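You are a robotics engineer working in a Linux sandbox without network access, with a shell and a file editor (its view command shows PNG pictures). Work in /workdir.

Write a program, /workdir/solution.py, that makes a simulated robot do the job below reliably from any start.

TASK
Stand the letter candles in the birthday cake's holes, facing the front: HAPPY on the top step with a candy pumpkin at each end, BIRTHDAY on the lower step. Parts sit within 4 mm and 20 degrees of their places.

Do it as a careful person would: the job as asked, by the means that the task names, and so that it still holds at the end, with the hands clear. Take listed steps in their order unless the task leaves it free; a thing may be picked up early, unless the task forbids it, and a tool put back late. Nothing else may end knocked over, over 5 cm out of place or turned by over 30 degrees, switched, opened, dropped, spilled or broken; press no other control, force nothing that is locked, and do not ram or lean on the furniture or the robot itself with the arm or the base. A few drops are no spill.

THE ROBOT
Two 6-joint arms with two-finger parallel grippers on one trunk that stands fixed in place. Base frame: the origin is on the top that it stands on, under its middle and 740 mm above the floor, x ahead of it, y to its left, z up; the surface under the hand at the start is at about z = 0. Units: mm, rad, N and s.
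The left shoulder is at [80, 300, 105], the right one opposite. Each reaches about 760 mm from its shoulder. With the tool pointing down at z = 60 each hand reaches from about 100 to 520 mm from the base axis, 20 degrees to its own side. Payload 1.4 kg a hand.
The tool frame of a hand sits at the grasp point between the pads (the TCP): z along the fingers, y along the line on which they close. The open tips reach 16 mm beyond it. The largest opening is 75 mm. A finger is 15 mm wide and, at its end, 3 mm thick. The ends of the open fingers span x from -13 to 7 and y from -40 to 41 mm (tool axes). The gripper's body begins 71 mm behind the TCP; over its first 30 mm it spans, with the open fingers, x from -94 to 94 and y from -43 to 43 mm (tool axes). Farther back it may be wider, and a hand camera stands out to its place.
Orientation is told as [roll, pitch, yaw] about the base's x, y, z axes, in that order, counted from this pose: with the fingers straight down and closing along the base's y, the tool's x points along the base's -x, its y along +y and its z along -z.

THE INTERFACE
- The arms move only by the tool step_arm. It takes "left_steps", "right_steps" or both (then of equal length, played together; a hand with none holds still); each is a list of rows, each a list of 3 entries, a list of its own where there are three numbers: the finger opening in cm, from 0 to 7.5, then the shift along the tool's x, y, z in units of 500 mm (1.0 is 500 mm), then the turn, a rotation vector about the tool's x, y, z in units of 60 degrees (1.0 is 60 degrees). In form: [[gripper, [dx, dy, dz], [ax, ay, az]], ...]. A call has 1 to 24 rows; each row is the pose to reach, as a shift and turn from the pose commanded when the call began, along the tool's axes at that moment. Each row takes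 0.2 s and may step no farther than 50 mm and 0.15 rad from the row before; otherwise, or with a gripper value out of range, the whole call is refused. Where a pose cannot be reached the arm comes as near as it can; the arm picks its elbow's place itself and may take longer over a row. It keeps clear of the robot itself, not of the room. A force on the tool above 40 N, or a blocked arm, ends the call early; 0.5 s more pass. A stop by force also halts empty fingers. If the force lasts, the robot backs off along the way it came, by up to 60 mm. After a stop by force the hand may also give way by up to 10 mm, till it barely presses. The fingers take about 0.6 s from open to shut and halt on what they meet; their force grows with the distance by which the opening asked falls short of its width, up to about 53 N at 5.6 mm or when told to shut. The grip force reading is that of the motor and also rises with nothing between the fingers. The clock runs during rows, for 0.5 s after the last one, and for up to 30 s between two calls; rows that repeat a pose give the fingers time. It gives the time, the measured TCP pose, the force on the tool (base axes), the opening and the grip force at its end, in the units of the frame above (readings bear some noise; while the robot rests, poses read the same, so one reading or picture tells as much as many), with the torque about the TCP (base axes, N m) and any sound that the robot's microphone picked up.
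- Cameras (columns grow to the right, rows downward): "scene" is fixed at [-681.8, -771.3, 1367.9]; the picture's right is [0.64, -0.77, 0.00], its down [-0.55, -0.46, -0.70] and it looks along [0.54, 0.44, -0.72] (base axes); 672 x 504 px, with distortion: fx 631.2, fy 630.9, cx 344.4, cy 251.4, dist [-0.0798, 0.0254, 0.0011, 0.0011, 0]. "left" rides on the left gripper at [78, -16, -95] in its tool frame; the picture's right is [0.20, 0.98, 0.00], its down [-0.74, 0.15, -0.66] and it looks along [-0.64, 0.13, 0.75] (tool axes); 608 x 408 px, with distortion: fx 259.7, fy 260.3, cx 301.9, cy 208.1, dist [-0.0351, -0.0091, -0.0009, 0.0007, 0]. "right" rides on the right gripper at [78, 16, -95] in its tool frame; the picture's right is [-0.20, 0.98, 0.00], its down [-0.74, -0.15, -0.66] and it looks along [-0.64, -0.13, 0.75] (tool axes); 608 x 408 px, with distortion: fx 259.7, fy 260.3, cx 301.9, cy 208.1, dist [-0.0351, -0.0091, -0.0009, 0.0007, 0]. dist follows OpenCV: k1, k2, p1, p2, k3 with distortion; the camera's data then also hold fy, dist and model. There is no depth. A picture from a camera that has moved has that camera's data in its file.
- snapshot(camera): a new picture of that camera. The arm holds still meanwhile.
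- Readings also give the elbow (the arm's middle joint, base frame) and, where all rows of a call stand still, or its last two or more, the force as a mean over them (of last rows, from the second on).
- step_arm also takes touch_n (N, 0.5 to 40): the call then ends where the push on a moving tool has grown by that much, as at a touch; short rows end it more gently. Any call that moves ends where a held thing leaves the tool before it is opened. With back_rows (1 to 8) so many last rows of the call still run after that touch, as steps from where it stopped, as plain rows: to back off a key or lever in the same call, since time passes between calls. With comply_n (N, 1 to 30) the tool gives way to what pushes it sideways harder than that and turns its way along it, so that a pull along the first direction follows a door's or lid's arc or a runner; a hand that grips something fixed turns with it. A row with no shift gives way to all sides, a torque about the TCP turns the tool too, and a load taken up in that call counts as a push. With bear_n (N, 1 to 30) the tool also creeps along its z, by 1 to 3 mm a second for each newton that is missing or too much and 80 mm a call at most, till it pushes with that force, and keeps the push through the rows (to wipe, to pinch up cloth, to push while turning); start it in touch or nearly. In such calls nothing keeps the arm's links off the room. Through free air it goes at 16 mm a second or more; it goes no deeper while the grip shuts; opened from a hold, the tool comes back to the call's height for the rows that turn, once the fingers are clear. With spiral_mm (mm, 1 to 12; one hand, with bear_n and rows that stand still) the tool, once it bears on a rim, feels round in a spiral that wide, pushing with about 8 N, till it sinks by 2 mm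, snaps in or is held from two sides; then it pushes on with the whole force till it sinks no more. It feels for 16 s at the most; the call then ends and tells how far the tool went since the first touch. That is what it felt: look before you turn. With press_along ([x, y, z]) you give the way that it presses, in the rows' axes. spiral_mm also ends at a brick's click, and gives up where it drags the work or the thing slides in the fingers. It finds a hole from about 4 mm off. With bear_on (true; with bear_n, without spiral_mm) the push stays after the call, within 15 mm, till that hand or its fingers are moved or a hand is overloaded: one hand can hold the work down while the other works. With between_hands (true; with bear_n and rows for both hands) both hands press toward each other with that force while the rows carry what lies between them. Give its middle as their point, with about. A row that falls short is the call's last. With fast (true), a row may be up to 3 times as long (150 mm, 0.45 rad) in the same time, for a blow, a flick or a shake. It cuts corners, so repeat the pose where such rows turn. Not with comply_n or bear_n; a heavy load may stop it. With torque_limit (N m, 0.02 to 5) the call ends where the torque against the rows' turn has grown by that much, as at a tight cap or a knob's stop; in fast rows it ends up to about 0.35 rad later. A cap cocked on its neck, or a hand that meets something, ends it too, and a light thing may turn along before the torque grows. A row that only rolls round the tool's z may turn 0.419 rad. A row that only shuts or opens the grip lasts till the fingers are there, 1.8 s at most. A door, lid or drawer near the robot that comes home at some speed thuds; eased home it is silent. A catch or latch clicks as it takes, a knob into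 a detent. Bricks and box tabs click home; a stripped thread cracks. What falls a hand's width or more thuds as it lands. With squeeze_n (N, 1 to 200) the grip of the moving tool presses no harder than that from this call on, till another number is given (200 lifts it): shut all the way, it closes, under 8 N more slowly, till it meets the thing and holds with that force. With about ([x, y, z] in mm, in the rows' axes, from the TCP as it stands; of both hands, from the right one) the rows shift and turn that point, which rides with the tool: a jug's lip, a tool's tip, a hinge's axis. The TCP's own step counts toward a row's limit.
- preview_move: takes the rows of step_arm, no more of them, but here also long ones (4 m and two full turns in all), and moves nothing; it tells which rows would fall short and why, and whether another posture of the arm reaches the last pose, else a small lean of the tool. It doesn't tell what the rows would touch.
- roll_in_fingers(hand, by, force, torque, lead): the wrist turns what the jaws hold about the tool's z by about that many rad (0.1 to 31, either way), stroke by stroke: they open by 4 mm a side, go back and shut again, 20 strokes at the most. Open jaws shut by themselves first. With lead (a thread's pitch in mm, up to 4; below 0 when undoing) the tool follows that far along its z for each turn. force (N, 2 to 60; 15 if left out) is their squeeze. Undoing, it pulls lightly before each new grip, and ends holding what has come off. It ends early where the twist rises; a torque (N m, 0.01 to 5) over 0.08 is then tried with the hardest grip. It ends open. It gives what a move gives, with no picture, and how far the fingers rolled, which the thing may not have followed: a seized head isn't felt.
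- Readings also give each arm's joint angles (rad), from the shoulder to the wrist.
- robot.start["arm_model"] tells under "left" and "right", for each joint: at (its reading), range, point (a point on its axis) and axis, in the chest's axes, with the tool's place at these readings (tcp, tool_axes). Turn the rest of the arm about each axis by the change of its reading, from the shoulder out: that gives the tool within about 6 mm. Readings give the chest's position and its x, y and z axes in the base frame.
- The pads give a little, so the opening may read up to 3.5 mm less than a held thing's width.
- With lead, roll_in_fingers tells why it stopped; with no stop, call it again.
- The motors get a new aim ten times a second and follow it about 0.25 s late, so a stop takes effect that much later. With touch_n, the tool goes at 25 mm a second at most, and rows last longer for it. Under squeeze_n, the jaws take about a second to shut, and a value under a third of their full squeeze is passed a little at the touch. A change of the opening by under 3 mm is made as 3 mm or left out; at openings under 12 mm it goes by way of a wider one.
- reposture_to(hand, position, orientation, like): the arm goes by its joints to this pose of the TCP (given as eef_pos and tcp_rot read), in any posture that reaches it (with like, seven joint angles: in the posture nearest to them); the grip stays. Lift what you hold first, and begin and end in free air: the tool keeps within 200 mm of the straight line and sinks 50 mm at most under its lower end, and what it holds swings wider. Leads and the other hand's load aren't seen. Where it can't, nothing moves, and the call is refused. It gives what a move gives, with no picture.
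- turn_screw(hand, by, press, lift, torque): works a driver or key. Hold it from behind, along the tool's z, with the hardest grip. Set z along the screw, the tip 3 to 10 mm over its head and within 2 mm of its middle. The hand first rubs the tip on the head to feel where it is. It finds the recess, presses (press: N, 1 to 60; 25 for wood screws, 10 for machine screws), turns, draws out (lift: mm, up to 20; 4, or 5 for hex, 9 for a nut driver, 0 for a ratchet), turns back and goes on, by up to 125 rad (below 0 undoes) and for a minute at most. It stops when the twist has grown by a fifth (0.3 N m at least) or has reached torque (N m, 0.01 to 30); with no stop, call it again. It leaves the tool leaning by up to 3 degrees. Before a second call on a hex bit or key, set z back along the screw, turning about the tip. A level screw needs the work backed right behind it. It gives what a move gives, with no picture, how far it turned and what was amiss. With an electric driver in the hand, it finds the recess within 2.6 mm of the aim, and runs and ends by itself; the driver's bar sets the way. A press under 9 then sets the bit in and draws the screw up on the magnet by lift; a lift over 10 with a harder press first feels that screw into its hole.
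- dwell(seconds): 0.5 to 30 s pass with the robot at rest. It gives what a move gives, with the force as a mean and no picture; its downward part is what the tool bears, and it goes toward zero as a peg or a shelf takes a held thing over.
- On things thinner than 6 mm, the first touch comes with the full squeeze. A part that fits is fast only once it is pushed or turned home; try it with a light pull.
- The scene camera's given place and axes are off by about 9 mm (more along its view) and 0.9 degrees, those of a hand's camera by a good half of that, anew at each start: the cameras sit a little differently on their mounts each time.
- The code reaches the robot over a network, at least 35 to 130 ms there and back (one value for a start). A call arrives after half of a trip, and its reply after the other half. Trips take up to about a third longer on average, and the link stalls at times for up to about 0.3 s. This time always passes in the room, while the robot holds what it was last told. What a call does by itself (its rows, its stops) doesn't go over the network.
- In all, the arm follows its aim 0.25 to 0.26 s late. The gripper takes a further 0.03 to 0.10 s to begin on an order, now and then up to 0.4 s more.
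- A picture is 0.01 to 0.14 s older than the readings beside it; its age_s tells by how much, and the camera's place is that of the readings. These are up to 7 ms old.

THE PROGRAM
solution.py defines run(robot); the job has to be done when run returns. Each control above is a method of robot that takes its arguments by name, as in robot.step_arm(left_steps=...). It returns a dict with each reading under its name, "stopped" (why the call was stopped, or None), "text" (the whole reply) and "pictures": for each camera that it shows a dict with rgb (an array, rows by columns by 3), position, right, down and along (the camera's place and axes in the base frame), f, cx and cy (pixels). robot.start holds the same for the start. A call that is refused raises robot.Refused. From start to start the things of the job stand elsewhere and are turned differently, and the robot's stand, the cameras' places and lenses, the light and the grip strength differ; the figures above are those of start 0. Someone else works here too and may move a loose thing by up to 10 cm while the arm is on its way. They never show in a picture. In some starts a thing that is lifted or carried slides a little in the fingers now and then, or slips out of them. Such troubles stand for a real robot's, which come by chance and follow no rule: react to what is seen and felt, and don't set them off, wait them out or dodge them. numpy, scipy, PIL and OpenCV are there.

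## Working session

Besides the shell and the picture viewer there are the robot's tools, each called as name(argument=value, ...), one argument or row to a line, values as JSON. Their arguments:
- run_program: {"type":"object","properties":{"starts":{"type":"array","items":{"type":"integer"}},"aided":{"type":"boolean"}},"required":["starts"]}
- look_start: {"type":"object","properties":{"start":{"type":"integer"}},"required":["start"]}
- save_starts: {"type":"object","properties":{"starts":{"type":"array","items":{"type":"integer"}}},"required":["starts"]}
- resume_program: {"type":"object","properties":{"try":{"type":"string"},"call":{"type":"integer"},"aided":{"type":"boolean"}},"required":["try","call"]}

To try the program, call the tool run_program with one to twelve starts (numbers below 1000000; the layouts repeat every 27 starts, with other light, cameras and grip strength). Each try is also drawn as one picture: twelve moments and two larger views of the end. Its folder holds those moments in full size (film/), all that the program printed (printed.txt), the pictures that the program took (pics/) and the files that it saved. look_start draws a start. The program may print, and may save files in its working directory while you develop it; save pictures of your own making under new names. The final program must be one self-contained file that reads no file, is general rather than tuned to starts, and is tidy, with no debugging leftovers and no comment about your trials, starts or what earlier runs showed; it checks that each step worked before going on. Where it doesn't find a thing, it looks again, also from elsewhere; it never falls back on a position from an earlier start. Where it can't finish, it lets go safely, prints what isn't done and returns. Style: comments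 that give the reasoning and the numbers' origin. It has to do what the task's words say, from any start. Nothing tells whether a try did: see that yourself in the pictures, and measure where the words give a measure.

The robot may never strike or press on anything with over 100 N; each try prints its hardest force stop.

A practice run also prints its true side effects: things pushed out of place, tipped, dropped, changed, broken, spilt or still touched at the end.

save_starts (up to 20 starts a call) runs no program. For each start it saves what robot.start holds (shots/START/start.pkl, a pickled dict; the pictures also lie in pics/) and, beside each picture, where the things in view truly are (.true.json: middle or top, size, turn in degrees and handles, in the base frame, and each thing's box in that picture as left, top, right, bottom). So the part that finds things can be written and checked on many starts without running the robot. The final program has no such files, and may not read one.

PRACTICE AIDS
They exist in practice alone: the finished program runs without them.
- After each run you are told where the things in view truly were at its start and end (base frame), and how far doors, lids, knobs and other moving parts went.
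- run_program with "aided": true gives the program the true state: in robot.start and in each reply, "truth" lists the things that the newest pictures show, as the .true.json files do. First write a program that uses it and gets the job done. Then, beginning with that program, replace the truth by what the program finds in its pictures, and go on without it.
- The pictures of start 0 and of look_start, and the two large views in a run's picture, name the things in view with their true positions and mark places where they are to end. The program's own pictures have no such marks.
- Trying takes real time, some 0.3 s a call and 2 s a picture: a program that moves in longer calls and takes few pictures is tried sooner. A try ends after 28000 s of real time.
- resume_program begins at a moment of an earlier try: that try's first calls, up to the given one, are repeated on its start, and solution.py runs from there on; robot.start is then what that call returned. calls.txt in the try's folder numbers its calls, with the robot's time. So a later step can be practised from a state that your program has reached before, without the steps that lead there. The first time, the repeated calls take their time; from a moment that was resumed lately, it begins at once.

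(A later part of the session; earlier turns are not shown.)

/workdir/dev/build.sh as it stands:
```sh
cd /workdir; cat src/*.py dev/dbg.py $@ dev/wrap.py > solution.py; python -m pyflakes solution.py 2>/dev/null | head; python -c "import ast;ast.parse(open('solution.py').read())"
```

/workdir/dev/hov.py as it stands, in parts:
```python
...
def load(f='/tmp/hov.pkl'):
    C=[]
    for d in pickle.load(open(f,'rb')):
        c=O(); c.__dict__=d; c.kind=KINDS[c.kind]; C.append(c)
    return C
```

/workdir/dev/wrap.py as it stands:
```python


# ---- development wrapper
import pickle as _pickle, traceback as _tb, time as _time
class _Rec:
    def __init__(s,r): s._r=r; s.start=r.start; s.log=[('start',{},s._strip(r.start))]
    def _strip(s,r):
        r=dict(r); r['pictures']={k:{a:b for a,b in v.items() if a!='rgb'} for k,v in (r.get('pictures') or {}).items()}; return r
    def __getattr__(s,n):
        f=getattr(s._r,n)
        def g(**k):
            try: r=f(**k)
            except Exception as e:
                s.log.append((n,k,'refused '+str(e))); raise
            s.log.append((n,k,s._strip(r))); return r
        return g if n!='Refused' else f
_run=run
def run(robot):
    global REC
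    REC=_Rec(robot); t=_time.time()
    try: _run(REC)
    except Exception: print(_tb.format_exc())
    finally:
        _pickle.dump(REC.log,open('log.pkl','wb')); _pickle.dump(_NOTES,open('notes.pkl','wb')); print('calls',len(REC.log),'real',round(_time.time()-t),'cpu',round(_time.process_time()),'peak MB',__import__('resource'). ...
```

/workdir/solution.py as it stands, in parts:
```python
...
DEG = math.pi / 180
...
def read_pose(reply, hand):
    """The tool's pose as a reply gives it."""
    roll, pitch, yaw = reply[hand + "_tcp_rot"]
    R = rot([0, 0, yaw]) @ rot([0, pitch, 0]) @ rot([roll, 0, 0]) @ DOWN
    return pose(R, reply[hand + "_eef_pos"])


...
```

```bash
cd /workdir; ls -d runs/*start1 runs/*start28 runs/*start55 runs/*start82 runs/*start109 2>/dev/null; ls runs/024_start109; grep -nE "Trying|Stopped|Not done|All 15|Trace|MOVE|closed|parts" runs/024_start109/printed.txt | head -70; cat dev/sh.py dev/pics.py
```

```text
runs/009_start55
runs/015_start28
runs/018_start28
runs/019_start1
runs/020_start1
runs/022_start82
runs/023_start82
runs/024_start109
calls.txt
film
film.png
log.pkl
notes.pkl
pics
printed.txt
solution.py
11:parts A7/-178 B5/-178 P4/-171 D6/-174 Y3/-163 R2/-162 A0/172 pumpkinNone/90 H6/172 T7/-173 P1/175 H2/173 I0/174 Y3/-169 pumpkin4/60 places 3
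14:[27] MOVE hole 1 H cost 31.7 right tilt 20 cake [-51. -44.  62.] -30
19:[40]  closed width 8.6 miss [ 0.3 -0.5  1.1] y 0.8
42:[96] MOVE hole 1 H cost 21.7 left tilt 26 cake [-68.  42. 108.] 0
47:[116]  closed width 8.6 miss [0.1 0.5 0.2] y 0.4
67:[166] MOVE hole 2 A cost 22.2 left tilt 26 cake [-34.  42. 108.] 0
72:[182]  closed width 8.6 miss [ 0.   0.2 -0.2] y 0.5
95:[232] MOVE hole 3 P cost 29.9 left tilt 26 cake [  0.  42. 108.] 0
100:[246]  closed width 8.6 miss [-0.2 -0.5  0.9] y 0.0
125:[297] MOVE hole 4 P cost 17.1 right tilt 32 cake [ 34.  42. 108.] 0
130:[313]  closed width 8.6 miss [ 0.8 -0.1  0.4] y 0.3
159:[379] MOVE hole 5 Y cost 26.4 right tilt 32 cake [ 68.  42. 108.] 0
164:[394]  closed width 8.6 miss [ 0.6 -0.  -0.1] y -0.8
190:[453] MOVE hole 0 pumpkin cost 36.9 left tilt 20 cake [-102.   42.  108.] -90
193:Trying again: the pumpkin does not show where it stood
197:parts A7/-178 B5/-178 P3/1 D6/-174 Y3/-163 R2/-162 A2/3 H1/2 T7/-173 P4/-3 H2/173 I0/174 Y5/-10 pumpkin4/60 pumpkinNone/0 places 3
200:[465] MOVE hole 0 pumpkin cost 35.3 left tilt 20 cake [-102.   42.  108.] 0
205:[483]  closed width 26.0 miss [ 0.4 -0.4  0.4] y 0.1
206:Trying again: the pumpkin has slipped out of the fingers
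210:parts A7/-178 B5/-178 P3/1 D6/-174 Y3/-163 R2/-162 A2/3 H1/2 T7/-173 P4/-3 H2/173 I0/174 Y5/-10 pumpkin4/60 pumpkinNone/0 places 4
213:[498] MOVE hole 0 pumpkin cost 35.9 left tilt 20 cake [-102.   42.  108.] 30
218:[515]  closed width 26.0 miss [ 0.4 -0.3  0.8] y 0.9
219:Trying again: the left arm was stopped: stopped in row 2 (left hand): the held thing left the tool; the commanded pose is now the measured one
223:parts A7/-178 B5/-178 P3/1 D6/-174 Y3/-163 R2/-162 A2/3 H1/2 T7/-173 P4/-3 H2/173 I0/174 Y5/-10 pumpkin4/60 pumpkinNone/0 places 5
226:[530] MOVE hole 0 pumpkin cost 27.4 right tilt 14 cake [-17. -44.  62.] -30
231:[545]  closed width 24.4 miss [-0.4 -0.6  0.8] y 0.7
260:[611] MOVE hole 0 pumpkin cost 11.6 left tilt 20 cake [-102.   42.  108.] 0
265:[629]  closed width 24.6 miss [-0.5  0.5 -0.6] y -0.1
288:Traceback (most recent call last):
302:    print(f'[{_n()}] MOVE hole {hole} {p.kind.name} cost {cost:.1f}',*((mv[0].name,'tilt %.0f'%(math.acos(min(1,-mv[1][2,2]))/DEG),mv[2].model.name,mv[3][:3,3],round(yaw_of(mv[3])/DEG)) if mv else ()))
import pickle,sys,numpy as np
np.set_printoptions(precision=1,suppress=True,linewidth=200)
run=sys.argv[1]; a,b=map(int,sys.argv[2:4]); L=pickle.load(open(f'/workdir/runs/{run}/log.pkl','rb'))
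for i in range(a,b+1):
    n,k,r=L[i]
    if n=='snapshot': print(i,n,k); continue
    h='left' if 'left_steps' in k or k.get('hand')=='left' else 'right'
    rows=k.get(h+'_steps')
    print(i,n[:4],h[0],r['time_s'],r[h+'_eef_pos'],np.degrees(r[h+'_tcp_rot']),'F',r[h+'_force'],'w',r[h+'_width'],r[h+'_finger_force'],*((len(rows),np.array(rows[-1][1])*500,np.array(rows[-1][2])*60) if rows else ()),(r['stopped'] or '')[:60], r.get('sound') or '')
from boot import *
# usage: pics.py scale cols run:call,call ...
ims=[];lab=[]
for a in sys.argv[3:]:
    run,calls=a.split(':'); L=loadrun(run)
    for c in calls.split(','):
        for p in L[int(c)][2]['pictures'].values(): ims.append(np.ascontiguousarray(p['rgb'][::-1,::-1,::-1])); lab.append(f'{run}:{c}')
mont(ims,int(sys.argv[2]),'/workdir/view/a.png',float(sys.argv[1]),lab)
```

```bash
cd /workdir; sed -n 186,226p runs/024_start109/printed.txt; python dev/sh.py 024_start109 476 490; python dev/sh.py 024_start109 508 520; for r in 019_start1 020_start1 023_start82 015_start28 018_start28 009_start55; do echo == $r; grep -E "Trying|Stopped|Not done|All 15|Trace" runs/$r/printed.txt | head; done; ls shots | head -40; ls shots/1 shots/1/* 2>/dev/null
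```

```text
[446] sink 6 3.2
[447] sink 3 3.6
[453] look left cake:30/37@379,30,-86
    confirm Y 67/85 [-1.2  0.2  0.5] [ 0.6 -1.5 -9.5]
[453] MOVE hole 0 pumpkin cost 36.9 left tilt 20 cake [-102.   42.  108.] -90
[456] look left block:74/74@366,375,103 cake:66/69@379,30,-86
    confirm pumpkin 8/72 [ 4.8 -0.4 -0. ] [0.  0.1 0. ]
Trying again: the pumpkin does not show where it stood
[459] look left block:74/85@366,375,103
[462] look right block:88/104@399,-303,97
[465] look left cake:79/95@379,30,-86
parts A7/-178 B5/-178 P3/1 D6/-174 Y3/-163 R2/-162 A2/3 H1/2 T7/-173 P4/-3 H2/173 I0/174 Y5/-10 pumpkin4/60 pumpkinNone/0 places 3
left [ 0.6 -0.9 -0.5  1.1  0.4 -1.1] [-7.  -1.5 13.8] [-0.4 -0.2  0.5  0.8  0.6  0.8]
right [ 1.4 -0.4 -1.3 -0.3 -2.1 -0.6] [3.1 0.  3. ] [ 0.1 -0.1  0.3  0.6  0.8  0.6]
[465] MOVE hole 0 pumpkin cost 35.3 left tilt 20 cake [-102.   42.  108.] 0
[468] look left block:88/95@366,375,103
    confirm pumpkin 65/69 [ 0.  -0.2  0.3] [ 0.9 -1.  -0. ]
[474] look left block:58/67@366,375,103
    confirm pumpkin 64/70 [ 0.9 -0.1 -0.1] [0.7 0.3 0. ]
[483]  closed width 26.0 miss [ 0.4 -0.4  0.4] y 0.1
Trying again: the pumpkin has slipped out of the fingers
[492] look left block:71/85@370,364,104
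[495] look right block:82/99@399,-303,97
[498] look left cake:75/95@379,30,-86
parts A7/-178 B5/-178 P3/1 D6/-174 Y3/-163 R2/-162 A2/3 H1/2 T7/-173 P4/-3 H2/173 I0/174 Y5/-10 pumpkin4/60 pumpkinNone/0 places 4
left [ 0.6 -0.9 -0.6  1.2  0.4 -1.1] [-7.1 -1.5 13.7] [-0.4 -0.1  0.5  0.8  0.8  0.6]
right [ 1.4 -0.4 -1.4 -0.3 -2.1 -0.6] [ 3.1 -0.   3.1] [ 0.1 -0.1  0.3  0.6  0.8  0.6]
[498] MOVE hole 0 pumpkin cost 35.9 left tilt 20 cake [-102.   42.  108.] 30
[501] look left block:77/84@371,366,104
    confirm pumpkin 68/71 [ 0.9 -0.3  0.4] [ 0.9 -1.3  0. ]
[507] look left block:59/67@371,366,104
    confirm pumpkin 66/70 [-0.9 -0.1  0.2] [-0.1  0.7  0. ]
[515]  closed width 26.0 miss [ 0.4 -0.3  0.8] y 0.9
Trying again: the left arm was stopped: stopped in row 2 (left hand): the held thing left the tool; the commanded pose is now the measured one
[524] look left block:75/80@365,362,120
[527] look right block:81/97@399,-303,97
[530] look left cake:81/95@379,30,-86
parts A7/-178 B5/-178 P3/1 D6/-174 Y3/-163 R2/-162 A2/3 H1/2 T7/-173 P4/-3 H2/173 I0/174 Y5/-10 pumpkin4/60 pumpkinNone/0 places 5
left [ 0.6 -0.9 -0.8  1.2  0.3 -1.2] [-7.1 -1.5 13.8] [-0.4 -0.1  0.5  0.8  0.9  0.5]
right [ 1.4 -0.4 -1.3 -0.3 -2.1 -0.6] [ 3.1 -0.   3.2] [ 0.1 -0.1  0.3  0.6  0.8  0.6]
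[530] MOVE hole 0 pumpkin cost 27.4 right tilt 14 cake [-17. -44.  62.] -30
476 step l 755.4 [388.0, 344.4, 69.5] [  0.1 -20.8 104. ] F [-0.6, -1.0, 2.8] w 40.7 0.0 3 [ 5.1  0.9 13.3] [-0.2  0.1  0.1]  
477 step l 756.4 [388.6, 344.9, 58.4] [  0.1 -20.8 104. ] F [-0.4, -0.4, 2.5] w 40.7 0.0 2 [ 3.8 -0.1 10.1] [0.  0.1 0.1]  
478 step l 757.4 [387.9, 344.7, 53.2] [  0.1 -20.7 103.4] F [1.0, 0.2, 1.9] w 40.7 0.0 2 [2.  0.3 4.7] [0.  0.1 0.1]  
479 step l 758.4 [387.7, 345.3, 49.6] [  0.1 -20.7 103.5] F [-0.2, -0.5, 2.3] w 40.7 0.0 2 [ 1.9 -0.1  4.6] [-0.1  0.1 -0.2]  
480 step l 759.4 [387.5, 345.6, 49.2] [  0.1 -20.7 103.5] F [0.1, -1.0, 2.7] w 40.7 0.0 2 [ 0.8 -0.1  0.6] [-0.   0.1 -0.1]  
481 step l 760.5 [388.1, 345.5, 48.1] [  0.1 -20.7 103.5] F [-0.6, -1.1, 2.4] w 40.7 0.2 2 [ 0.9 -0.2  0.3] [-0.   0.1 -0.1]  
482 step l 761.5 [387.7, 344.8, 47.8] [  0.2 -20.7 103.4] F [-0.3, -0.2, 3.2] w 40.7 0.1 2 [ 0.5  0.2 -0.3] [-0.   0.1 -0.1]  
483 step l 763.5 [388.4, 343.4, 46.5] [  0.3 -20.3 103.6] F [1.3, 0.4, 4.1] w 26.0 16.2 2 [0. 0. 0.] [0. 0. 0.]  
484 step l 765.2 [389.5, 344.0, 50.3] [  0.  -20.4 103.7] F [1.5, -1.2, -0.1] w 25.7 16.6 2 [-1.6 -0.2 -5. ] [-0.   0.1 -0.2]  
485 step l 766.3 [390.3, 344.0, 55.6] [ -0.2 -20.4 104.2] F [0.8, 0.0, 1.4] w 26.0 17.0 2 [-2.8  0.7 -6.2] [-0.1 -0.1 -0.1]  
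486 step l 768.0 [388.0, 348.1, 59.9] [ -0.4 -21.7 104.2] F [1.3, 1.6, 2.4] w 15.0 0.3 2 [-1.1  1.2 -1.3] [-0.1 -0.1  0.1]  
487 step l 769.1 [387.5, 348.8, 60.8] [ -0.3 -22.1 104.2] F [-0.2, -0.3, 0.3] w 0.4 0.2 24 [-133.9  111.5 -111.6] [ 19.1  -7.1 107.5] stopped in row 1 (left hand): the held thing left the tool;  
488 repo l 769.9 [387.4, 349.0, 60.8] [ -0.3 -22.1 104.2] F [0.9, 0.1, 0.4] w 0.4 0.2  
489 step l 775.4 [258.2, 401.6, 210.7] [15.  -9.4 -7. ] F [4.4, -1.3, 2.8] w 0.4 0.0 24 [-132.6  110.1 -108.2] [ 20.4  -6.  107.6]  
490 step l 778.4 [252.2, 431.1, 220.1] [ 19.3   2.7 -63.4] F [0.6, -0.8, 2.8] w 0.4 0.1 12 [ 6.5 30.7 -3. ] [-0.6 -6.  56.4]  
508 step l 824.6 [392.4, 333.6, 82.5] [  0.  -20.9  74.4] F [-5.3, 0.4, -0.7] w 40.5 0.1 2 [ 1.2 -0.3  0. ] [0.3 0.4 0.2]  
509 step l 825.8 [393.1, 333.4, 69.0] [ -0.3 -20.9  74.4] F [0.2, -0.2, 2.0] w 40.5 0.1 3 [ 5.9  0.2 13. ] [0.2 0.2 0.1]  
510 step l 826.8 [391.4, 333.1, 58.9] [ -0.2 -20.9  74.4] F [-0.8, 0.8, 1.7] w 40.5 0.0 2 [4.4 0.7 9.2] [0.1 0.2 0. ]  
511 step l 827.8 [391.7, 331.5, 53.8] [ -0.3 -20.6  74.3] F [0.5, -0.9, 2.8] w 40.5 0.0 2 [ 2.2 -0.3  4.7] [0.1 0.2 0. ]  
512 step l 828.8 [392.2, 333.0, 50.2] [ -0.5 -20.6  74.5] F [-1.0, 0.2, 3.1] w 40.5 0.2 2 [1.3 0.2 4.9] [0.1 0.  0. ]  
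513 step l 829.8 [392.4, 333.2, 49.7] [ -0.5 -20.6  74.5] F [-1.3, -0.6, 3.4] w 40.5 0.0 2 [0.8 0.1 0.7] [-0.   0.   0.1]  
514 step l 830.8 [391.4, 332.6, 47.9] [ -0.4 -20.5  74.4] F [0.1, 0.1, 2.0] w 40.5 0.0 2 [0.8 0.2 0.4] [-0.   0.   0.1]  
515 step l 832.8 [392.4, 331.4, 47.1] [ -0.2 -20.1  73.1] F [-6.8, -0.1, -0.9] w 26.0 16.4 2 [0. 0. 0.] [0. 0. 0.]  
516 step l 834.3 [395.2, 330.4, 52.2] [ -0.8 -20.   73.4] F [1.5, -0.9, -0.4] w 24.9 17.4 2 [-1.8 -0.3 -5.2] [ 0.  -0.   0.1]  
517 step l 835.3 [393.1, 330.6, 53.2] [ -0.8 -20.   73.8] F [5.7, -2.3, 11.1] w 24.9 15.7 2 [-0.8  2.3 -0.7] [-0.3 -0.2 -0.3]  
518 step l 836.3 [391.2, 331.4, 55.9] [ -0.7 -19.8  74.1] F [1.9, 0.3, -8.5] w 24.6 12.4 2 [-2.6  1.  -4.7] [-0.2 -0.2 -0.2]  
519 step l 837.5 [391.0, 332.2, 69.3] [ -0.4 -20.8  74.1] F [0.3, 0.2, -3.1] w 15.4 0.1 2 [ -4.8  -0.3 -10.7] [-0.1 -0.3 -0.1] stopped in row 2 (left hand): the held thing left the tool;  
520 repo l 838.3 [389.9, 333.6, 70.4] [ -0.1 -21.1  74. ] F [-0.1, 0.9, 3.2] w 0.0 41.5  
== 019_start1
== 020_start1
== 023_start82
== 015_start28
Traceback (most recent call last):
== 018_start28
Trying again: the pumpkin does not show where it stood
Trying again: the pumpkin has slipped out of the fingers
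Trying again: the left arm was stopped: stopped in row 2 (left hand): the held thing left the tool; the commanded pose is now the measured one
Trying again: the left arm was stopped: stopped in row 2 (left hand): the held thing left the tool; the commanded pose is now the measured one
Trying again: the left arm was stopped: stopped in row 2 (left hand): the held thing left the tool; the commanded pose is now the measured one
Trying again: the left arm was stopped: stopped in row 2 (left hand): the held thing left the tool; the commanded pose is now the measured one
Trying again: the pumpkin stands otherwise than planned
Trying again: the left arm was stopped: stopped in row 2 (left hand): the held thing left the tool; the commanded pose is now the measured one
Trying again: the right arm was stopped: out of reach
Trying again: the I stands otherwise than planned
== 009_start55
0
1
10
11
12
13
14
15
16
17
18
19
2
20
21
22
23
24
25
26
27
28
29
3
30
31
32
33
34
35
36
37
38
39
4
5
6
7
8
9
shots/1/start.pkl

shots/1:
pics
start.pkl

shots/1/pics:
000_left.json
000_left.png
000_left.true.json
000_right.json
000_right.png
000_right.true.json
000_scene.json
000_scene.png
000_scene.true.json
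```

look_start(
  start=1,
)

```text
time_s: 0.0
left_eef_pos: [399.8, 296.6, 130.3]
left_tcp_rot: [-0.009, -0.01, 0.008]
left_force: [-1.5, 0.0, -0.6]
left_ft_torque: [0.01, -0.04, 0.01]
left_width: 75.0
left_finger_force: 0.0
left_joint angles: [0.005, 0.433, 0.0, 1.274, 1.424, 1.564, 0.012]
left_elbow: [190.8, 298.8, 345.1]
right_eef_pos: [399.8, -297.3, 130.4]
right_tcp_rot: [0.007, -0.008, -0.01]
right_force: [-1.1, 0.3, -0.3]
right_ft_torque: [0.03, 0.0, -0.01]
right_width: 75.0
right_finger_force: 0.0
right_joint angles: [0.003, 0.435, 0.0, 1.271, 1.429, 1.564, 0.014]
right_elbow: [191.1, -299.8, 344.9]
chest position: [0.1, 0.0, 105.0]
chest axes: [[1.0, 0.0, 0.0], [0.0, 1.0, 0.0], [0.0, 0.0, 1.0]]
pictures: runs/025_start1/pics/000_scene.png, runs/025_start1/pics/000_right.png, runs/025_start1/pics/000_left.png
```

```bash
cd /workdir; python - <<'E'
import json
for c in ('scene','left'):
    d=json.load(open(f'shots/1/pics/000_{c}.true.json'))
    print(c)
    for t in (d if isinstance(d,list) else d.get('things',d)): print(t)
E
python dev/pics.py 1.5 2 024_start109:468,474,501,507
```

```text
scene
{'name': 'birthday cake', 'centre': [380.0, 25.0, 52.0], 'size': [320.0, 210.0, 104.0], 'yaw': -86.0, 'tilt': 0, 'foot_top_z': [0.0, 104.0], 'box': [296, 192, 455, 317]}
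{'name': 'candy pumpkin', 'centre': [403.0, 349.0, 30.0], 'size': [26.0, 26.0, 49.0], 'yaw': 42.0, 'tilt': 1, 'foot_top_z': [5.0, 55.0], 'box': [300, 172, 310, 184]}
{'name': 'letter h candle', 'centre': [352.0, -284.0, 37.0], 'size': [22.0, 9.0, 62.0], 'yaw': -93.0, 'tilt': 0, 'foot_top_z': [6.0, 68.0], 'box': [450, 340, 462, 362]}
{'name': 'letter a candle', 'centre': [313.0, 444.0, 37.0], 'size': [22.0, 9.0, 62.0], 'yaw': -74.0, 'tilt': 0, 'foot_top_z': [6.0, 68.0], 'box': [254, 162, 262, 178]}
{'name': 'letter p candle', 'centre': [438.0, -331.0, 37.0], 'size': [22.0, 9.0, 62.0], 'yaw': -88.0, 'tilt': 0, 'foot_top_z': [6.0, 68.0], 'box': [498, 337, 511, 357]}
{'name': 'letter p candle', 'centre': [350.0, 280.0, 37.0], 'size': [22.0, 9.0, 62.0], 'yaw': -67.0, 'tilt': 0, 'foot_top_z': [6.0, 68.0], 'box': [297, 189, 307, 206]}
{'name': 'letter y candle', 'centre': [426.0, -220.0, 37.0], 'size': [22.0, 9.0, 62.0], 'yaw': -77.0, 'tilt': 0, 'foot_top_z': [6.0, 68.0], 'box': [456, 303, 467, 323]}
{'name': 'candy pumpkin', 'centre': [364.0, -395.0, 31.0], 'size': [26.0, 26.0, 49.0], 'yaw': -93.0, 'tilt': 0, 'foot_top_z': [6.0, 55.0], 'box': [492, 384, 507, 398]}
{'name': 'letter b candle', 'centre': [338.0, 335.0, 37.0], 'size': [22.0, 9.0, 62.0], 'yaw': -74.0, 'tilt': 0, 'foot_top_z': [6.0, 68.0], 'box': [282, 179, 292, 196]}
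{'name': 'letter i candle', 'centre': [444.0, -387.0, 37.0], 'size': [22.0, 9.0, 62.0], 'yaw': -88.0, 'tilt': 0, 'foot_top_z': [6.0, 68.0], 'box': [519, 355, 533, 375]}
{'name': 'letter r candle', 'centre': [404.0, 407.0, 37.0], 'size': [22.0, 9.0, 62.0], 'yaw': -67.0, 'tilt': 0, 'foot_top_z': [6.0, 68.0], 'box': [289, 156, 299, 172]}
{'name': 'letter t candle', 'centre': [347.0, -228.0, 37.0], 'size': [22.0, 9.0, 62.0], 'yaw': -77.0, 'tilt': 0, 'foot_top_z': [6.0, 68.0], 'box': [428, 324, 442, 344]}
{'name': 'letter h candle', 'centre': [432.0, -276.0, 37.0], 'size': [22.0, 9.0, 62.0], 'yaw': -93.0, 'tilt': 0, 'foot_top_z': [6.0, 68.0], 'box': [477, 319, 489, 340]}
{'name': 'letter d candle', 'centre': [326.0, 389.0, 37.0], 'size': [22.0, 9.0, 62.0], 'yaw': -74.0, 'tilt': 0, 'foot_top_z': [6.0, 68.0], 'box': [266, 170, 277, 186]}
{'name': 'letter a candle', 'centre': [428.0, 298.0, 37.0], 'size': [22.0, 9.0, 62.0], 'yaw': -81.0, 'tilt': 0, 'foot_top_z': [6.0, 68.0], 'box': [321, 174, 329, 190]}
{'name': 'letter y candle', 'centre': [391.0, 462.0, 37.0], 'size': [22.0, 9.0, 62.0], 'yaw': -67.0, 'tilt': 0, 'foot_top_z': [6.0, 68.0], 'box': [275, 147, 284, 163]}
left
{'name': 'birthday cake', 'centre': [380.0, 25.0, 52.0], 'size': [320.0, 210.0, 104.0], 'yaw': -86.0, 'tilt': 0, 'foot_top_z': [0.0, 104.0], 'box': [-34, -37, 187, 202]}
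{'name': 'candy pumpkin', 'centre': [403.0, 349.0, 30.0], 'size': [26.0, 26.0, 49.0], 'yaw': 42.0, 'tilt': 1, 'foot_top_z': [5.0, 55.0], 'box': [347, 122, 383, 158]}
{'name': 'letter h candle', 'centre': [352.0, -284.0, 37.0], 'size': [22.0, 9.0, 62.0], 'yaw': -93.0, 'tilt': 0, 'foot_top_z': [6.0, 68.0]}
{'name': 'letter a candle', 'centre': [313.0, 444.0, 37.0], 'size': [22.0, 9.0, 62.0], 'yaw': -74.0, 'tilt': 0, 'foot_top_z': [6.0, 68.0], 'box': [521, 29, 592, 64]}
{'name': 'letter p candle', 'centre': [438.0, -331.0, 37.0], 'size': [22.0, 9.0, 62.0], 'yaw': -88.0, 'tilt': 0, 'foot_top_z': [6.0, 68.0]}
{'name': 'letter p candle', 'centre': [350.0, 280.0, 37.0], 'size': [22.0, 9.0, 62.0], 'yaw': -67.0, 'tilt': 0, 'foot_top_z': [6.0, 68.0], 'box': [263, 30, 306, 64]}
{'name': 'letter y candle', 'centre': [426.0, -220.0, 37.0], 'size': [22.0, 9.0, 62.0], 'yaw': -77.0, 'tilt': 0, 'foot_top_z': [6.0, 68.0]}
{'name': 'candy pumpkin', 'centre': [364.0, -395.0, 31.0], 'size': [26.0, 26.0, 49.0], 'yaw': -93.0, 'tilt': 0, 'foot_top_z': [6.0, 55.0]}
{'name': 'letter b candle', 'centre': [338.0, 335.0, 37.0], 'size': [22.0, 9.0, 62.0], 'yaw': -74.0, 'tilt': 0, 'foot_top_z': [6.0, 68.0], 'box': [356, 29, 411, 60]}
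{'name': 'letter i candle', 'centre': [444.0, -387.0, 37.0], 'size': [22.0, 9.0, 62.0], 'yaw': -88.0, 'tilt': 0, 'foot_top_z': [6.0, 68.0]}
{'name': 'letter r candle', 'centre': [404.0, 407.0, 37.0], 'size': [22.0, 9.0, 62.0], 'yaw': -67.0, 'tilt': 0, 'foot_top_z': [6.0, 68.0], 'box': [413, 141, 463, 181]}
{'name': 'letter t candle', 'centre': [347.0, -228.0, 37.0], 'size': [22.0, 9.0, 62.0], 'yaw': -77.0, 'tilt': 0, 'foot_top_z': [6.0, 68.0]}
{'name': 'letter h candle', 'centre': [432.0, -276.0, 37.0], 'size': [22.0, 9.0, 62.0], 'yaw': -93.0, 'tilt': 0, 'foot_top_z': [6.0, 68.0]}
{'name': 'letter d candle', 'centre': [326.0, 389.0, 37.0], 'size': [22.0, 9.0, 62.0], 'yaw': -74.0, 'tilt': 0, 'foot_top_z': [6.0, 68.0], 'box': [440, 27, 515, 61]}
{'name': 'letter a candle', 'centre': [428.0, 298.0, 37.0], 'size': [22.0, 9.0, 62.0], 'yaw': -81.0, 'tilt': 0, 'foot_top_z': [6.0, 68.0], 'box': [280, 146, 307, 183]}
{'name': 'letter y candle', 'centre': [391.0, 462.0, 37.0], 'size': [22.0, 9.0, 62.0], 'yaw': -67.0, 'tilt': 0, 'foot_top_z': [6.0, 68.0], 'box': [478, 140, 539, 181]}
```

View /workdir/view/a.png

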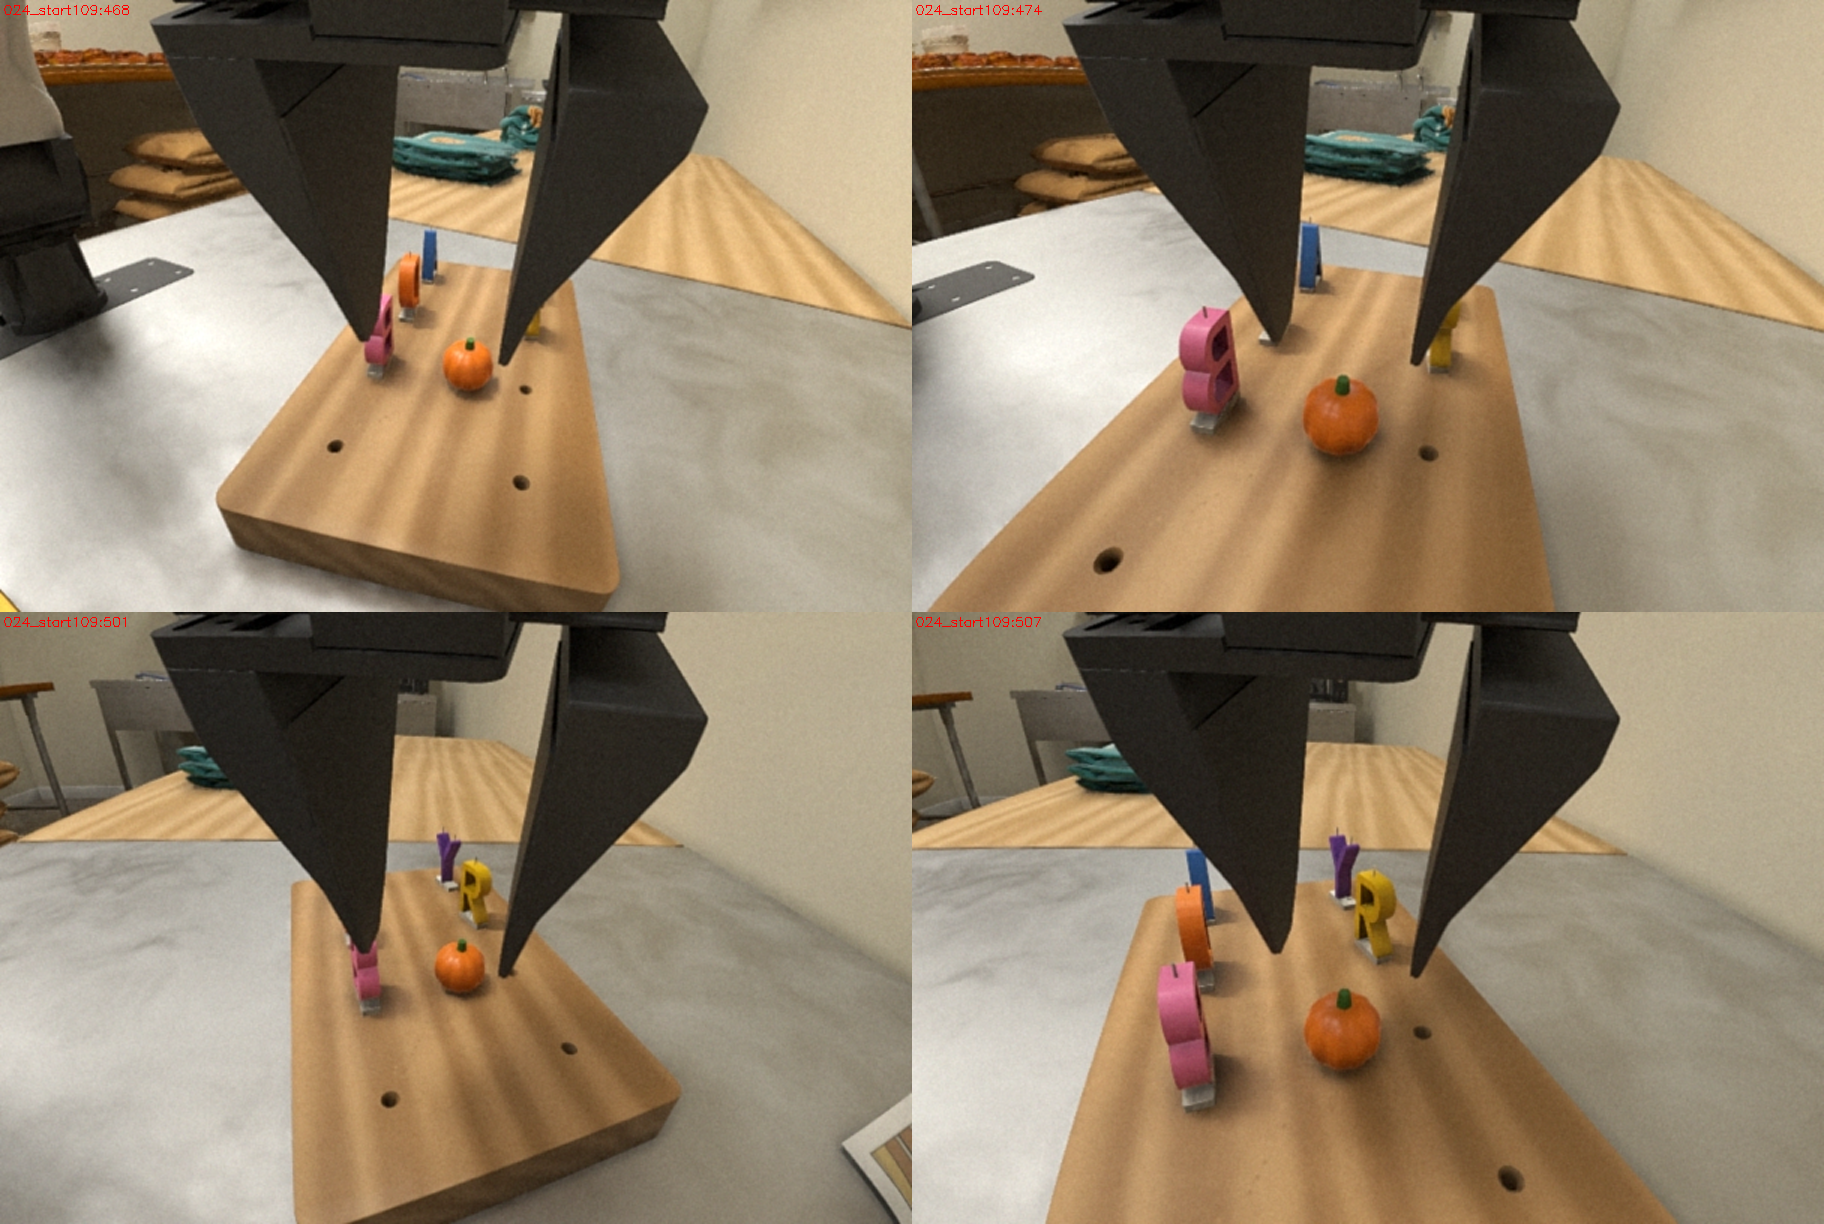

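```bash
cd /workdir; for r in 019_start1 020_start1 023_start82; do echo == $r; grep -v '^ *$' runs/$r/printed.txt | tail -40 | cut -c1-220; done; echo; diff runs/020_start1/solution.py runs/019_start1/solution.py | head -80; cat dev/x_probe.py
```

```text
== 019_start1
[6] look left 
[8] look left 
[10] look left cake:185/198@375,27,-87
[12] look left cake:165/185@374,28,-86
[15] look right block:63/68@402,-311,95
[17] look right cake:148/153@379,31,-85 block:63/64@401,-300,97
[19] look right cake:200/226@378,29,-85 block:54/54@399,-302,97
[21] look right cake:171/207@379,28,-86 block:52/53@399,-304,97 block:67/77@367,374,103
[24] look left block:57/57@367,374,103
[27] look right block:58/58@399,-304,97
parts A7/-177 D6/-173 P4/-172 B5/180 pumpkinNone/105 Y3/-163 R2/-164 A0/170 H6/172 T7/-172 P1/175 I0/171 H2/174 Y3/-168 pumpkin4/60 places 3
left [ 0.2 -0.3  0.1  1.3  0.4 -0.9] [ 3.2 -0.9  2.1] [-0.6  0.2 -0.1  0.6 -0.1  0.1]
right [ 1.6  0.1 -0.8 -0.1 -2.1 -1. ] [ 1.5 -2.4  0.7] [-0.6  0.3  0.1  0.2  0.1  0.5]
[30] look left block:39/39@367,374,103
    confirm pumpkin 65/69 [ 7.3  0.4 -0. ] [-0.5 -0.5  0. ]
[35] look left block:45/48@366,374,103
    confirm pumpkin 66/71 [ 0.2 -1.1  0.2] [-0.  -0.2 -0. ]
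[43]  closed width 24.8 miss [-0.5  0.4  0.5] y -0.7
the left arm was stopped: stopped in row 2 (left hand): the held thing left the tool; the commanded pose is now the measured one
[49] look left 
calls 50 real 196 cpu 40
== 020_start1
s 101.7 [394.4, 352.8, 48.9] [0.2, 2.9, 8.9] 24.8  [('candy pu', [395.0, 349.0, 30.0], 43.0, 0), ('letter b', [339.0, 334.0, 37.0], -73.0, 0), ('letter r', [404.0, 408.0, 37.0], -66.0, 0)]
d 107.4 [396.9, 355.7, 50.3] [-1.3, 1.2, 9.2] 24.4  [('candy pu', [397.0, 351.0, 30.0], 45.0, 0), ('letter b', [343.0, 335.0, 37.0], -71.0, 0), ('letter r', [405.0, 411.0, 37.0], -62.0, 0)]
(4, 1, 0) 110.4 [399.2, 357.4, 50.7] [0.7, 3.5, 9.6] 24.4  [('candy pu', [399.0, 352.0, 30.0], 45.0, 0), ('letter b', [345.0, 336.0, 37.0], -68.0, 0), ('letter r', [407.0, 412.0, 37.0], -59.0, 0)]
(4, 1, 0) 113.4 [402.1, 358.9, 49.6] [-1.6, 1.9, 9.7] 24.7  [('candy pu', [402.0, 352.0, 30.0], 45.0, 0), ('letter b', [348.0, 335.0, 37.0], -67.0, 0), ('letter r', [408.0, 412.0, 37.0], -56.0, 0)]
(4, 1, 0) 116.6 [406.5, 359.1, 50.3] [-1.4, 2.3, 8.0] 24.7  [('candy pu', [407.0, 351.0, 30.0], 45.0, 1), ('letter b', [352.0, 335.0, 37.0], -63.0, 0), ('letter r', [413.0, 411.0, 37.0], -53.0, 0)]
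(4, 1, 0) 119.6 [410.6, 355.7, 50.5] [-1.5, 1.0, 5.8] 23.9  [('candy pu', [411.0, 347.0, 30.0], 44.0, 1), ('letter b', [357.0, 332.0, 37.0], -62.0, 0), ('letter r', [418.0, 407.0, 37.0], -51.0, 0)]
(4, 1, 0) 122.6 [413.9, 359.8, 50.1] [1.9, 0.4, 5.7] 23.9  [('candy pu', [414.0, 350.0, 30.0], 45.0, 1), ('letter b', [359.0, 334.0, 37.0], -61.0, 0), ('letter r', [420.0, 410.0, 37.0], -48.0, 0)]
(4, 1, 0) 125.7 [419.1, 361.7, 50.7] [-3.6, 1.3, 7.3] 24.6  [('candy pu', [419.0, 352.0, 30.0], 46.0, 1), ('letter b', [364.0, 335.0, 37.0], -60.0, 0), ('letter r', [425.0, 412.0, 37.0], -45.0, 0)]
(4, 1, 0) 128.7 [423.4, 362.5, 51.4] [-1.4, -0.2, 13.3] 24.4  [('candy pu', [423.0, 353.0, 30.0], 45.0, 0), ('letter b', [369.0, 337.0, 37.0], -60.0, 0), ('letter r', [430.0, 413.0, 37.0], -42.0, 0)]
(4, 1, 0) 131.7 [425.4, 366.2, 51.9] [-1.8, 4.1, 7.4] 24.4  [('candy pu', [425.0, 356.0, 30.0], 47.0, 0), ('letter b', [371.0, 338.0, 37.0], -60.0, 0), ('letter r', [430.0, 416.0, 37.0], -38.0, 0)]
d 142.4 [429.1, 366.9, 51.4] [-0.1, 3.1, 9.8] 23.1  [('candy pu', [429.0, 353.0, 31.0], 49.0, 0), ('letter b', [376.0, 333.0, 37.0], -59.0, 0), ('letter r', [432.0, 413.0, 37.0], -33.0, 0)]
(0, 0, 4) 144.2 [430.9, 362.8, 53.3] [0.0, 0.7, 5.6] 0.0 stopped in row 6 (le [('candy pu', [426.0, 340.0, 30.0], 48.0, 0), ('letter b', [373.0, 320.0, 37.0], -58.0, 0), ('letter r', [430.0, 400.0, 37.0], -32.0, 0)]
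(0, 0, 4) 146.0 [431.2, 363.2, 55.8] [0.0, 0.2, -1.6] 0.0  [('candy pu', [426.0, 339.0, 30.0], 48.0, 1), ('letter b', [372.0, 320.0, 37.0], -58.0, 0), ('letter r', [430.0, 400.0, 37.0], -32.0, 0)]
(0, 0, 4) 147.9 [432.4, 363.7, 60.6] [-2.0, -0.6, -2.2] 0.0  [('candy pu', [426.0, 339.0, 30.0], 48.0, 1), ('letter b', [372.0, 320.0, 37.0], -58.0, 0), ('letter r', [430.0, 400.0, 37.0], -32.0, 0)]
(0, 0, 4) 149.7 [432.6, 364.0, 63.8] [-1.7, -0.5, -2.2] 0.0  [('candy pu', [426.0, 339.0, 30.0], 48.0, 1), ('letter b', [372.0, 320.0, 37.0], -58.0, 0), ('letter r', [430.0, 400.0, 37.0], -32.0, 0)]
(0, 0, 4) 151.5 [431.5, 363.8, 67.0] [0.8, -0.8, -3.0] 0.0  [('candy pu', [426.0, 339.0, 30.0], 48.0, 1), ('letter b', [372.0, 320.0, 37.0], -58.0, 0), ('letter r', [430.0, 400.0, 37.0], -32.0, 0)]
(0, 0, 4) 153.4 [430.9, 363.8, 71.0] [1.9, 1.0, -3.6] 0.0  [('candy pu', [426.0, 339.0, 30.0], 48.0, 1), ('letter b', [372.0, 320.0, 37.0], -58.0, 0), ('letter r', [430.0, 400.0, 37.0], -32.0, 0)]
(0, 0, 4) 155.2 [431.9, 363.2, 75.2] [1.4, 0.9, -2.4] 0.0  [('candy pu', [425.0, 339.0, 30.0], 48.0, 1), ('letter b', [372.0, 320.0, 37.0], -58.0, 0), ('letter r', [430.0, 400.0, 37.0], -32.0, 0)]
(0, 0, 4) 157.1 [431.7, 363.0, 78.5] [-1.3, 0.5, -3.0] 0.0  [('candy pu', [425.0, 339.0, 30.0], 48.0, 1), ('letter b', [372.0, 320.0, 37.0], -58.0, 0), ('letter r', [430.0, 400.0, 37.0], -32.0, 0)]
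calls 20 real 148 cpu 1
== 023_start82
[6] look left 
[8] look left 
[10] look left cake:152/198@377,27,-86
[12] look left cake:161/184@375,27,-86
[15] look right block:65/67@401,-311,96
[17] look right cake:124/153@379,29,-86 block:62/63@400,-302,97
[19] look right cake:187/216@379,29,-86
[21] look right cake:156/181@379,28,-86 block:52/53@399,-305,97 block:73/77@367,374,103
[24] look left block:54/54@368,374,103
[27] look right block:59/60@399,-305,97
parts A7/-177 D6/-173 P4/-172 B5/179 pumpkinNone/105 Y3/-160 R2/-164 A0/168 H6/173 P1/175 T7/-169 H2/175 Y3/-167 I0/171 pumpkin4/60 places 3
left [ 0.2 -0.2  0.1  1.3  0.4 -0.9] [ 4.1 -0.7  2.5] [-0.5  0.5  0.2  0.6 -0.2 -0. ]
right [ 1.6 -0.2 -0.9 -0.1 -2.2 -1.2] [2.7 2.9 1.7] [-0.2 -0.   0.8  0.4  0.2  0.6]
[27] MOVE hole 1 H cost 31.7 right tilt 20 cake [-51. -44.  62.] -30
[29] look right block:43/52@399,-305,97
    confirm H 70/83 [-0.7  1.1 -0.6] [ 0.6 -0.1 -3.6]
[34] look right block:42/46@399,-304,97
    confirm H 75/85 [-1.   0.  -0.6] [-0.2  0.4  1.4]
[43]  closed width 8.7 miss [ 0.3 -0.7  0.8] y 0.4
calls 59 real 371 cpu 40 peak MB 378

1930,1943c1930,1944
<     R = read_pose(robot.start, 'left')[:3, :3]
<     def show(tag, r):
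<         T=[(t['name'][:8],t['centre'],t['yaw'],t['tilt']) for t in r.get('truth') or [] if ('pumpkin' in t['name'] or 'block' in t['name'] or 'letter r' in t['name'] or 'letter b' in t['name']) and t['centre'][1]>250]
<         print(tag, r['time_s'], r['left_eef_pos'], r['left_force'], r['left_width'], (r['stopped'] or '')[:20], T)
<     def mv(d, n=3, rest=3):
<         x = R.T @ np.array(d, float)
<         rows = [[0, (x * min(k + 1, n) / n / 500).tolist(), [0, 0, 0]] for k in range(n + rest)]
<         show(d, robot.step_arm(left_steps=rows))
<     show('s', robot.start)
<     show('d', robot.dwell(seconds=5))
<     for k in range(8): mv((4, 1, 0), 6, 6)
<     show('d', robot.dwell(seconds=10))
<     for k in range(8): mv((0, 0, 4))
<     robot.snapshot(camera='left')
---
>     global SQUEEZE
>     world = World([Arm(robot, name) for name in ("left", "right")])
>     survey(world, robot)
>     SQUEEZE = 200
>     for k in range(3):
>         part = [p for p in world.parts if p.hole is None][0]
>         cost, move = next_move(world, part, 0)
>         try:
>             take(world, part, move[0], move[1])
>             print('LIFTED'); look(world, move[0]); look(world, move[0].other)
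>             return
>         except Trouble as t:
>             print(t)
>             if 'does not show' not in str(t): look(world, move[0]); return
>             recover(world, 15)


def run(robot):
    world = World([Arm(robot, name) for name in ("left", "right")])
    survey(world, robot)
    part, arm, grasp, thing, seat = choose_move(world, 1)
    take(world, part, arm, grasp)
    withdraw(world)
    lay_down(world, arm)
    arm.look()
    withdraw(world)
```

```bash
cd /workdir; cat > dev/x_twist.py <<'E'


def run(robot):
    R = read_pose(robot.start, 'left')[:3, :3]
    def show(tag, r):
        T=[(t['name'][:8],t['centre'],t['yaw'],t['tilt']) for t in r.get('truth') or [] if ('pumpkin' in t['name'] or 'letter r' in t['name'] or 'letter b' in t['name']) and t['centre'][1]>250]
        print(tag, r['time_s'], r['left_eef_pos'], r['left_force'], r['left_width'], (r['stopped'] or '')[:20], T)
        return r
    up = R.T @ np.array([0, 0, 1.0])
    def mv(dz, angles):
        rows = [[0, (up * dz / 500).tolist(), (up * a / (60 * DEG)).tolist()] for a in angles]
        return show(dz, robot.step_arm(left_steps=rows, about=[0, 0, 10]))
    show('s', robot.start)
    mv(2, [0, 0, 0]); mv(2, [0, 0, 0])
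    show('d', robot.dwell(seconds=15))
    wave = [0.13 * k for k in (1, 2, 3, 2, 1, 0, -1, -2, -3, -2, -1, 0)] * 2
    for k in range(14):
        r = mv(1.5, wave)
        if r['left_width'] < 15: break
    robot.snapshot(camera='left')
E
cat src/*.py dev/dbg.py dev/x_twist.py > solution.py; sed -n 40,46p runs/019_start1/calls.txt | cut -c1-200
```

```text
40 98.0 s step_arm
41 99.1 s step_arm
42 100.1 s step_arm
43 101.7 s step_arm
44 102.8 s step_arm
45 103.8 s step_arm
46 104.9 s step_arm
```

resume_program(
  try="019_start1",
  call=43,
  aided=true,
)

```text
start 1: the program ran to its end; ended at 123 s after 5 calls; force stops 0; side effects: topper is still touched; picture: runs/026_start1/film.png
truly, at the start (base frame, mm): birthday cake middle [380.0, 25.0, 52.0], turned -86.0 degrees; candy pumpkin middle [403.0, 349.0, 30.0], turned 42.0 degrees; letter h candle middle [352.0, -284.0, 37.0], turned -93.0 degrees; letter a candle middle [313.0, 444.0, 37.0], turned -74.0 degrees; letter p candle middle [438.0, -331.0, 37.0], turned -88.0 degrees; letter p candle middle [350.0, 280.0, 37.0], turned -67.0 degrees; letter y candle middle [426.0, -220.0, 37.0], turned -77.0 degrees; candy pumpkin middle [364.0, -395.0, 31.0], turned -93.0 degrees; letter b candle middle [338.0, 335.0, 37.0], turned -74.0 degrees; letter i candle middle [444.0, -387.0, 37.0], turned -88.0 degrees; letter r candle middle [404.0, 407.0, 37.0], turned -67.0 degrees; letter t candle middle [347.0, -228.0, 37.0], turned -77.0 degrees; letter h candle middle [432.0, -276.0, 37.0], turned -93.0 degrees; letter d candle middle [326.0, 389.0, 37.0], turned -74.0 degrees; letter a candle middle [428.0, 298.0, 37.0], turned -81.0 degrees; letter y candle middle [391.0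, 462.0, 37.0], turned -67.0 degrees
truly, at the end (base frame, mm): birthday cake middle [380.0, 25.0, 52.0], turned -86.0 degrees; candy pumpkin middle [397.0, 332.0, 30.0], turned 45.0 degrees; letter h candle middle [352.0, -284.0, 37.0], turned -93.0 degrees; letter a candle middle [312.0, 424.0, 37.0], turned -86.0 degrees; letter p candle middle [438.0, -331.0, 37.0], turned -88.0 degrees; letter p candle middle [358.0, 263.0, 37.0], turned -43.0 degrees; candy pumpkin middle [364.0, -395.0, 31.0], turned -93.0 degrees; letter b candle middle [343.0, 317.0, 37.0], turned -77.0 degrees; letter i candle middle [444.0, -387.0, 37.0], turned -88.0 degrees; letter r candle middle [404.0, 392.0, 37.0], turned -59.0 degrees; letter t candle middle [347.0, -228.0, 37.0], turned -77.0 degrees; letter d candle middle [327.0, 370.0, 37.0], turned -90.0 degrees; letter a candle middle [435.0, 285.0, 37.0], turned -58.0 degrees; letter y candle middle [389.0, 446.0, 37.0], turned -66.0 degrees; candle block middle [373.0, 354.0, 14.0], turned -74.0 degrees; topper block middle [395.0, -308.0, 14.0], turned -84.0 degrees
s 101.7 [394.4, 352.8, 48.9] [0.2, 2.9, 8.9] 24.8  [('candy pu', [395.0, 349.0, 30.0], 43.0, 0), ('letter b', [339.0, 334.0, 37.0], -73.0, 0), ('letter r', [404.0, 408.0, 37.0], -66.0, 0)]
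2 103.0 [395.0, 353.9, 49.8] [-2.1, -0.2, 0.5] 24.3  [('candy pu', [395.0, 349.0, 30.0], 43.0, 0), ('letter b', [340.0, 334.0, 37.0], -72.0, 0), ('letter r', [404.0, 409.0, 37.0], -66.0, 0)]
2 104.2 [396.4, 353.6, 51.4] [-3.6, 0.0, -0.1] 24.4  [('candy pu', [397.0, 349.0, 30.0], 44.0, 0), ('letter b', [341.0, 334.0, 37.0], -72.0, 0), ('letter r', [404.0, 408.0, 37.0], -65.0, 0)]
d 119.8 [399.1, 354.3, 54.8] [1.4, -0.9, 0.8] 24.1  [('candy pu', [400.0, 343.0, 30.0], 45.0, 1), ('letter b', [346.0, 327.0, 37.0], -76.0, 0), ('letter r', [407.0, 403.0, 37.0], -59.0, 0)]
1.5 122.9 [402.6, 355.2, 54.6] [-1.0, -0.3, 1.0] 0.0 stopped in row 10 (l [('candy pu', [397.0, 332.0, 30.0], 45.0, 1), ('letter b', [343.0, 317.0, 37.0], -77.0, 0), ('letter r', [404.0, 392.0, 37.0], -59.0, 0)]
```

```bash
cd /workdir; sh dev/build.sh; wc -l solution.py
```

```text
2051 solution.py
```

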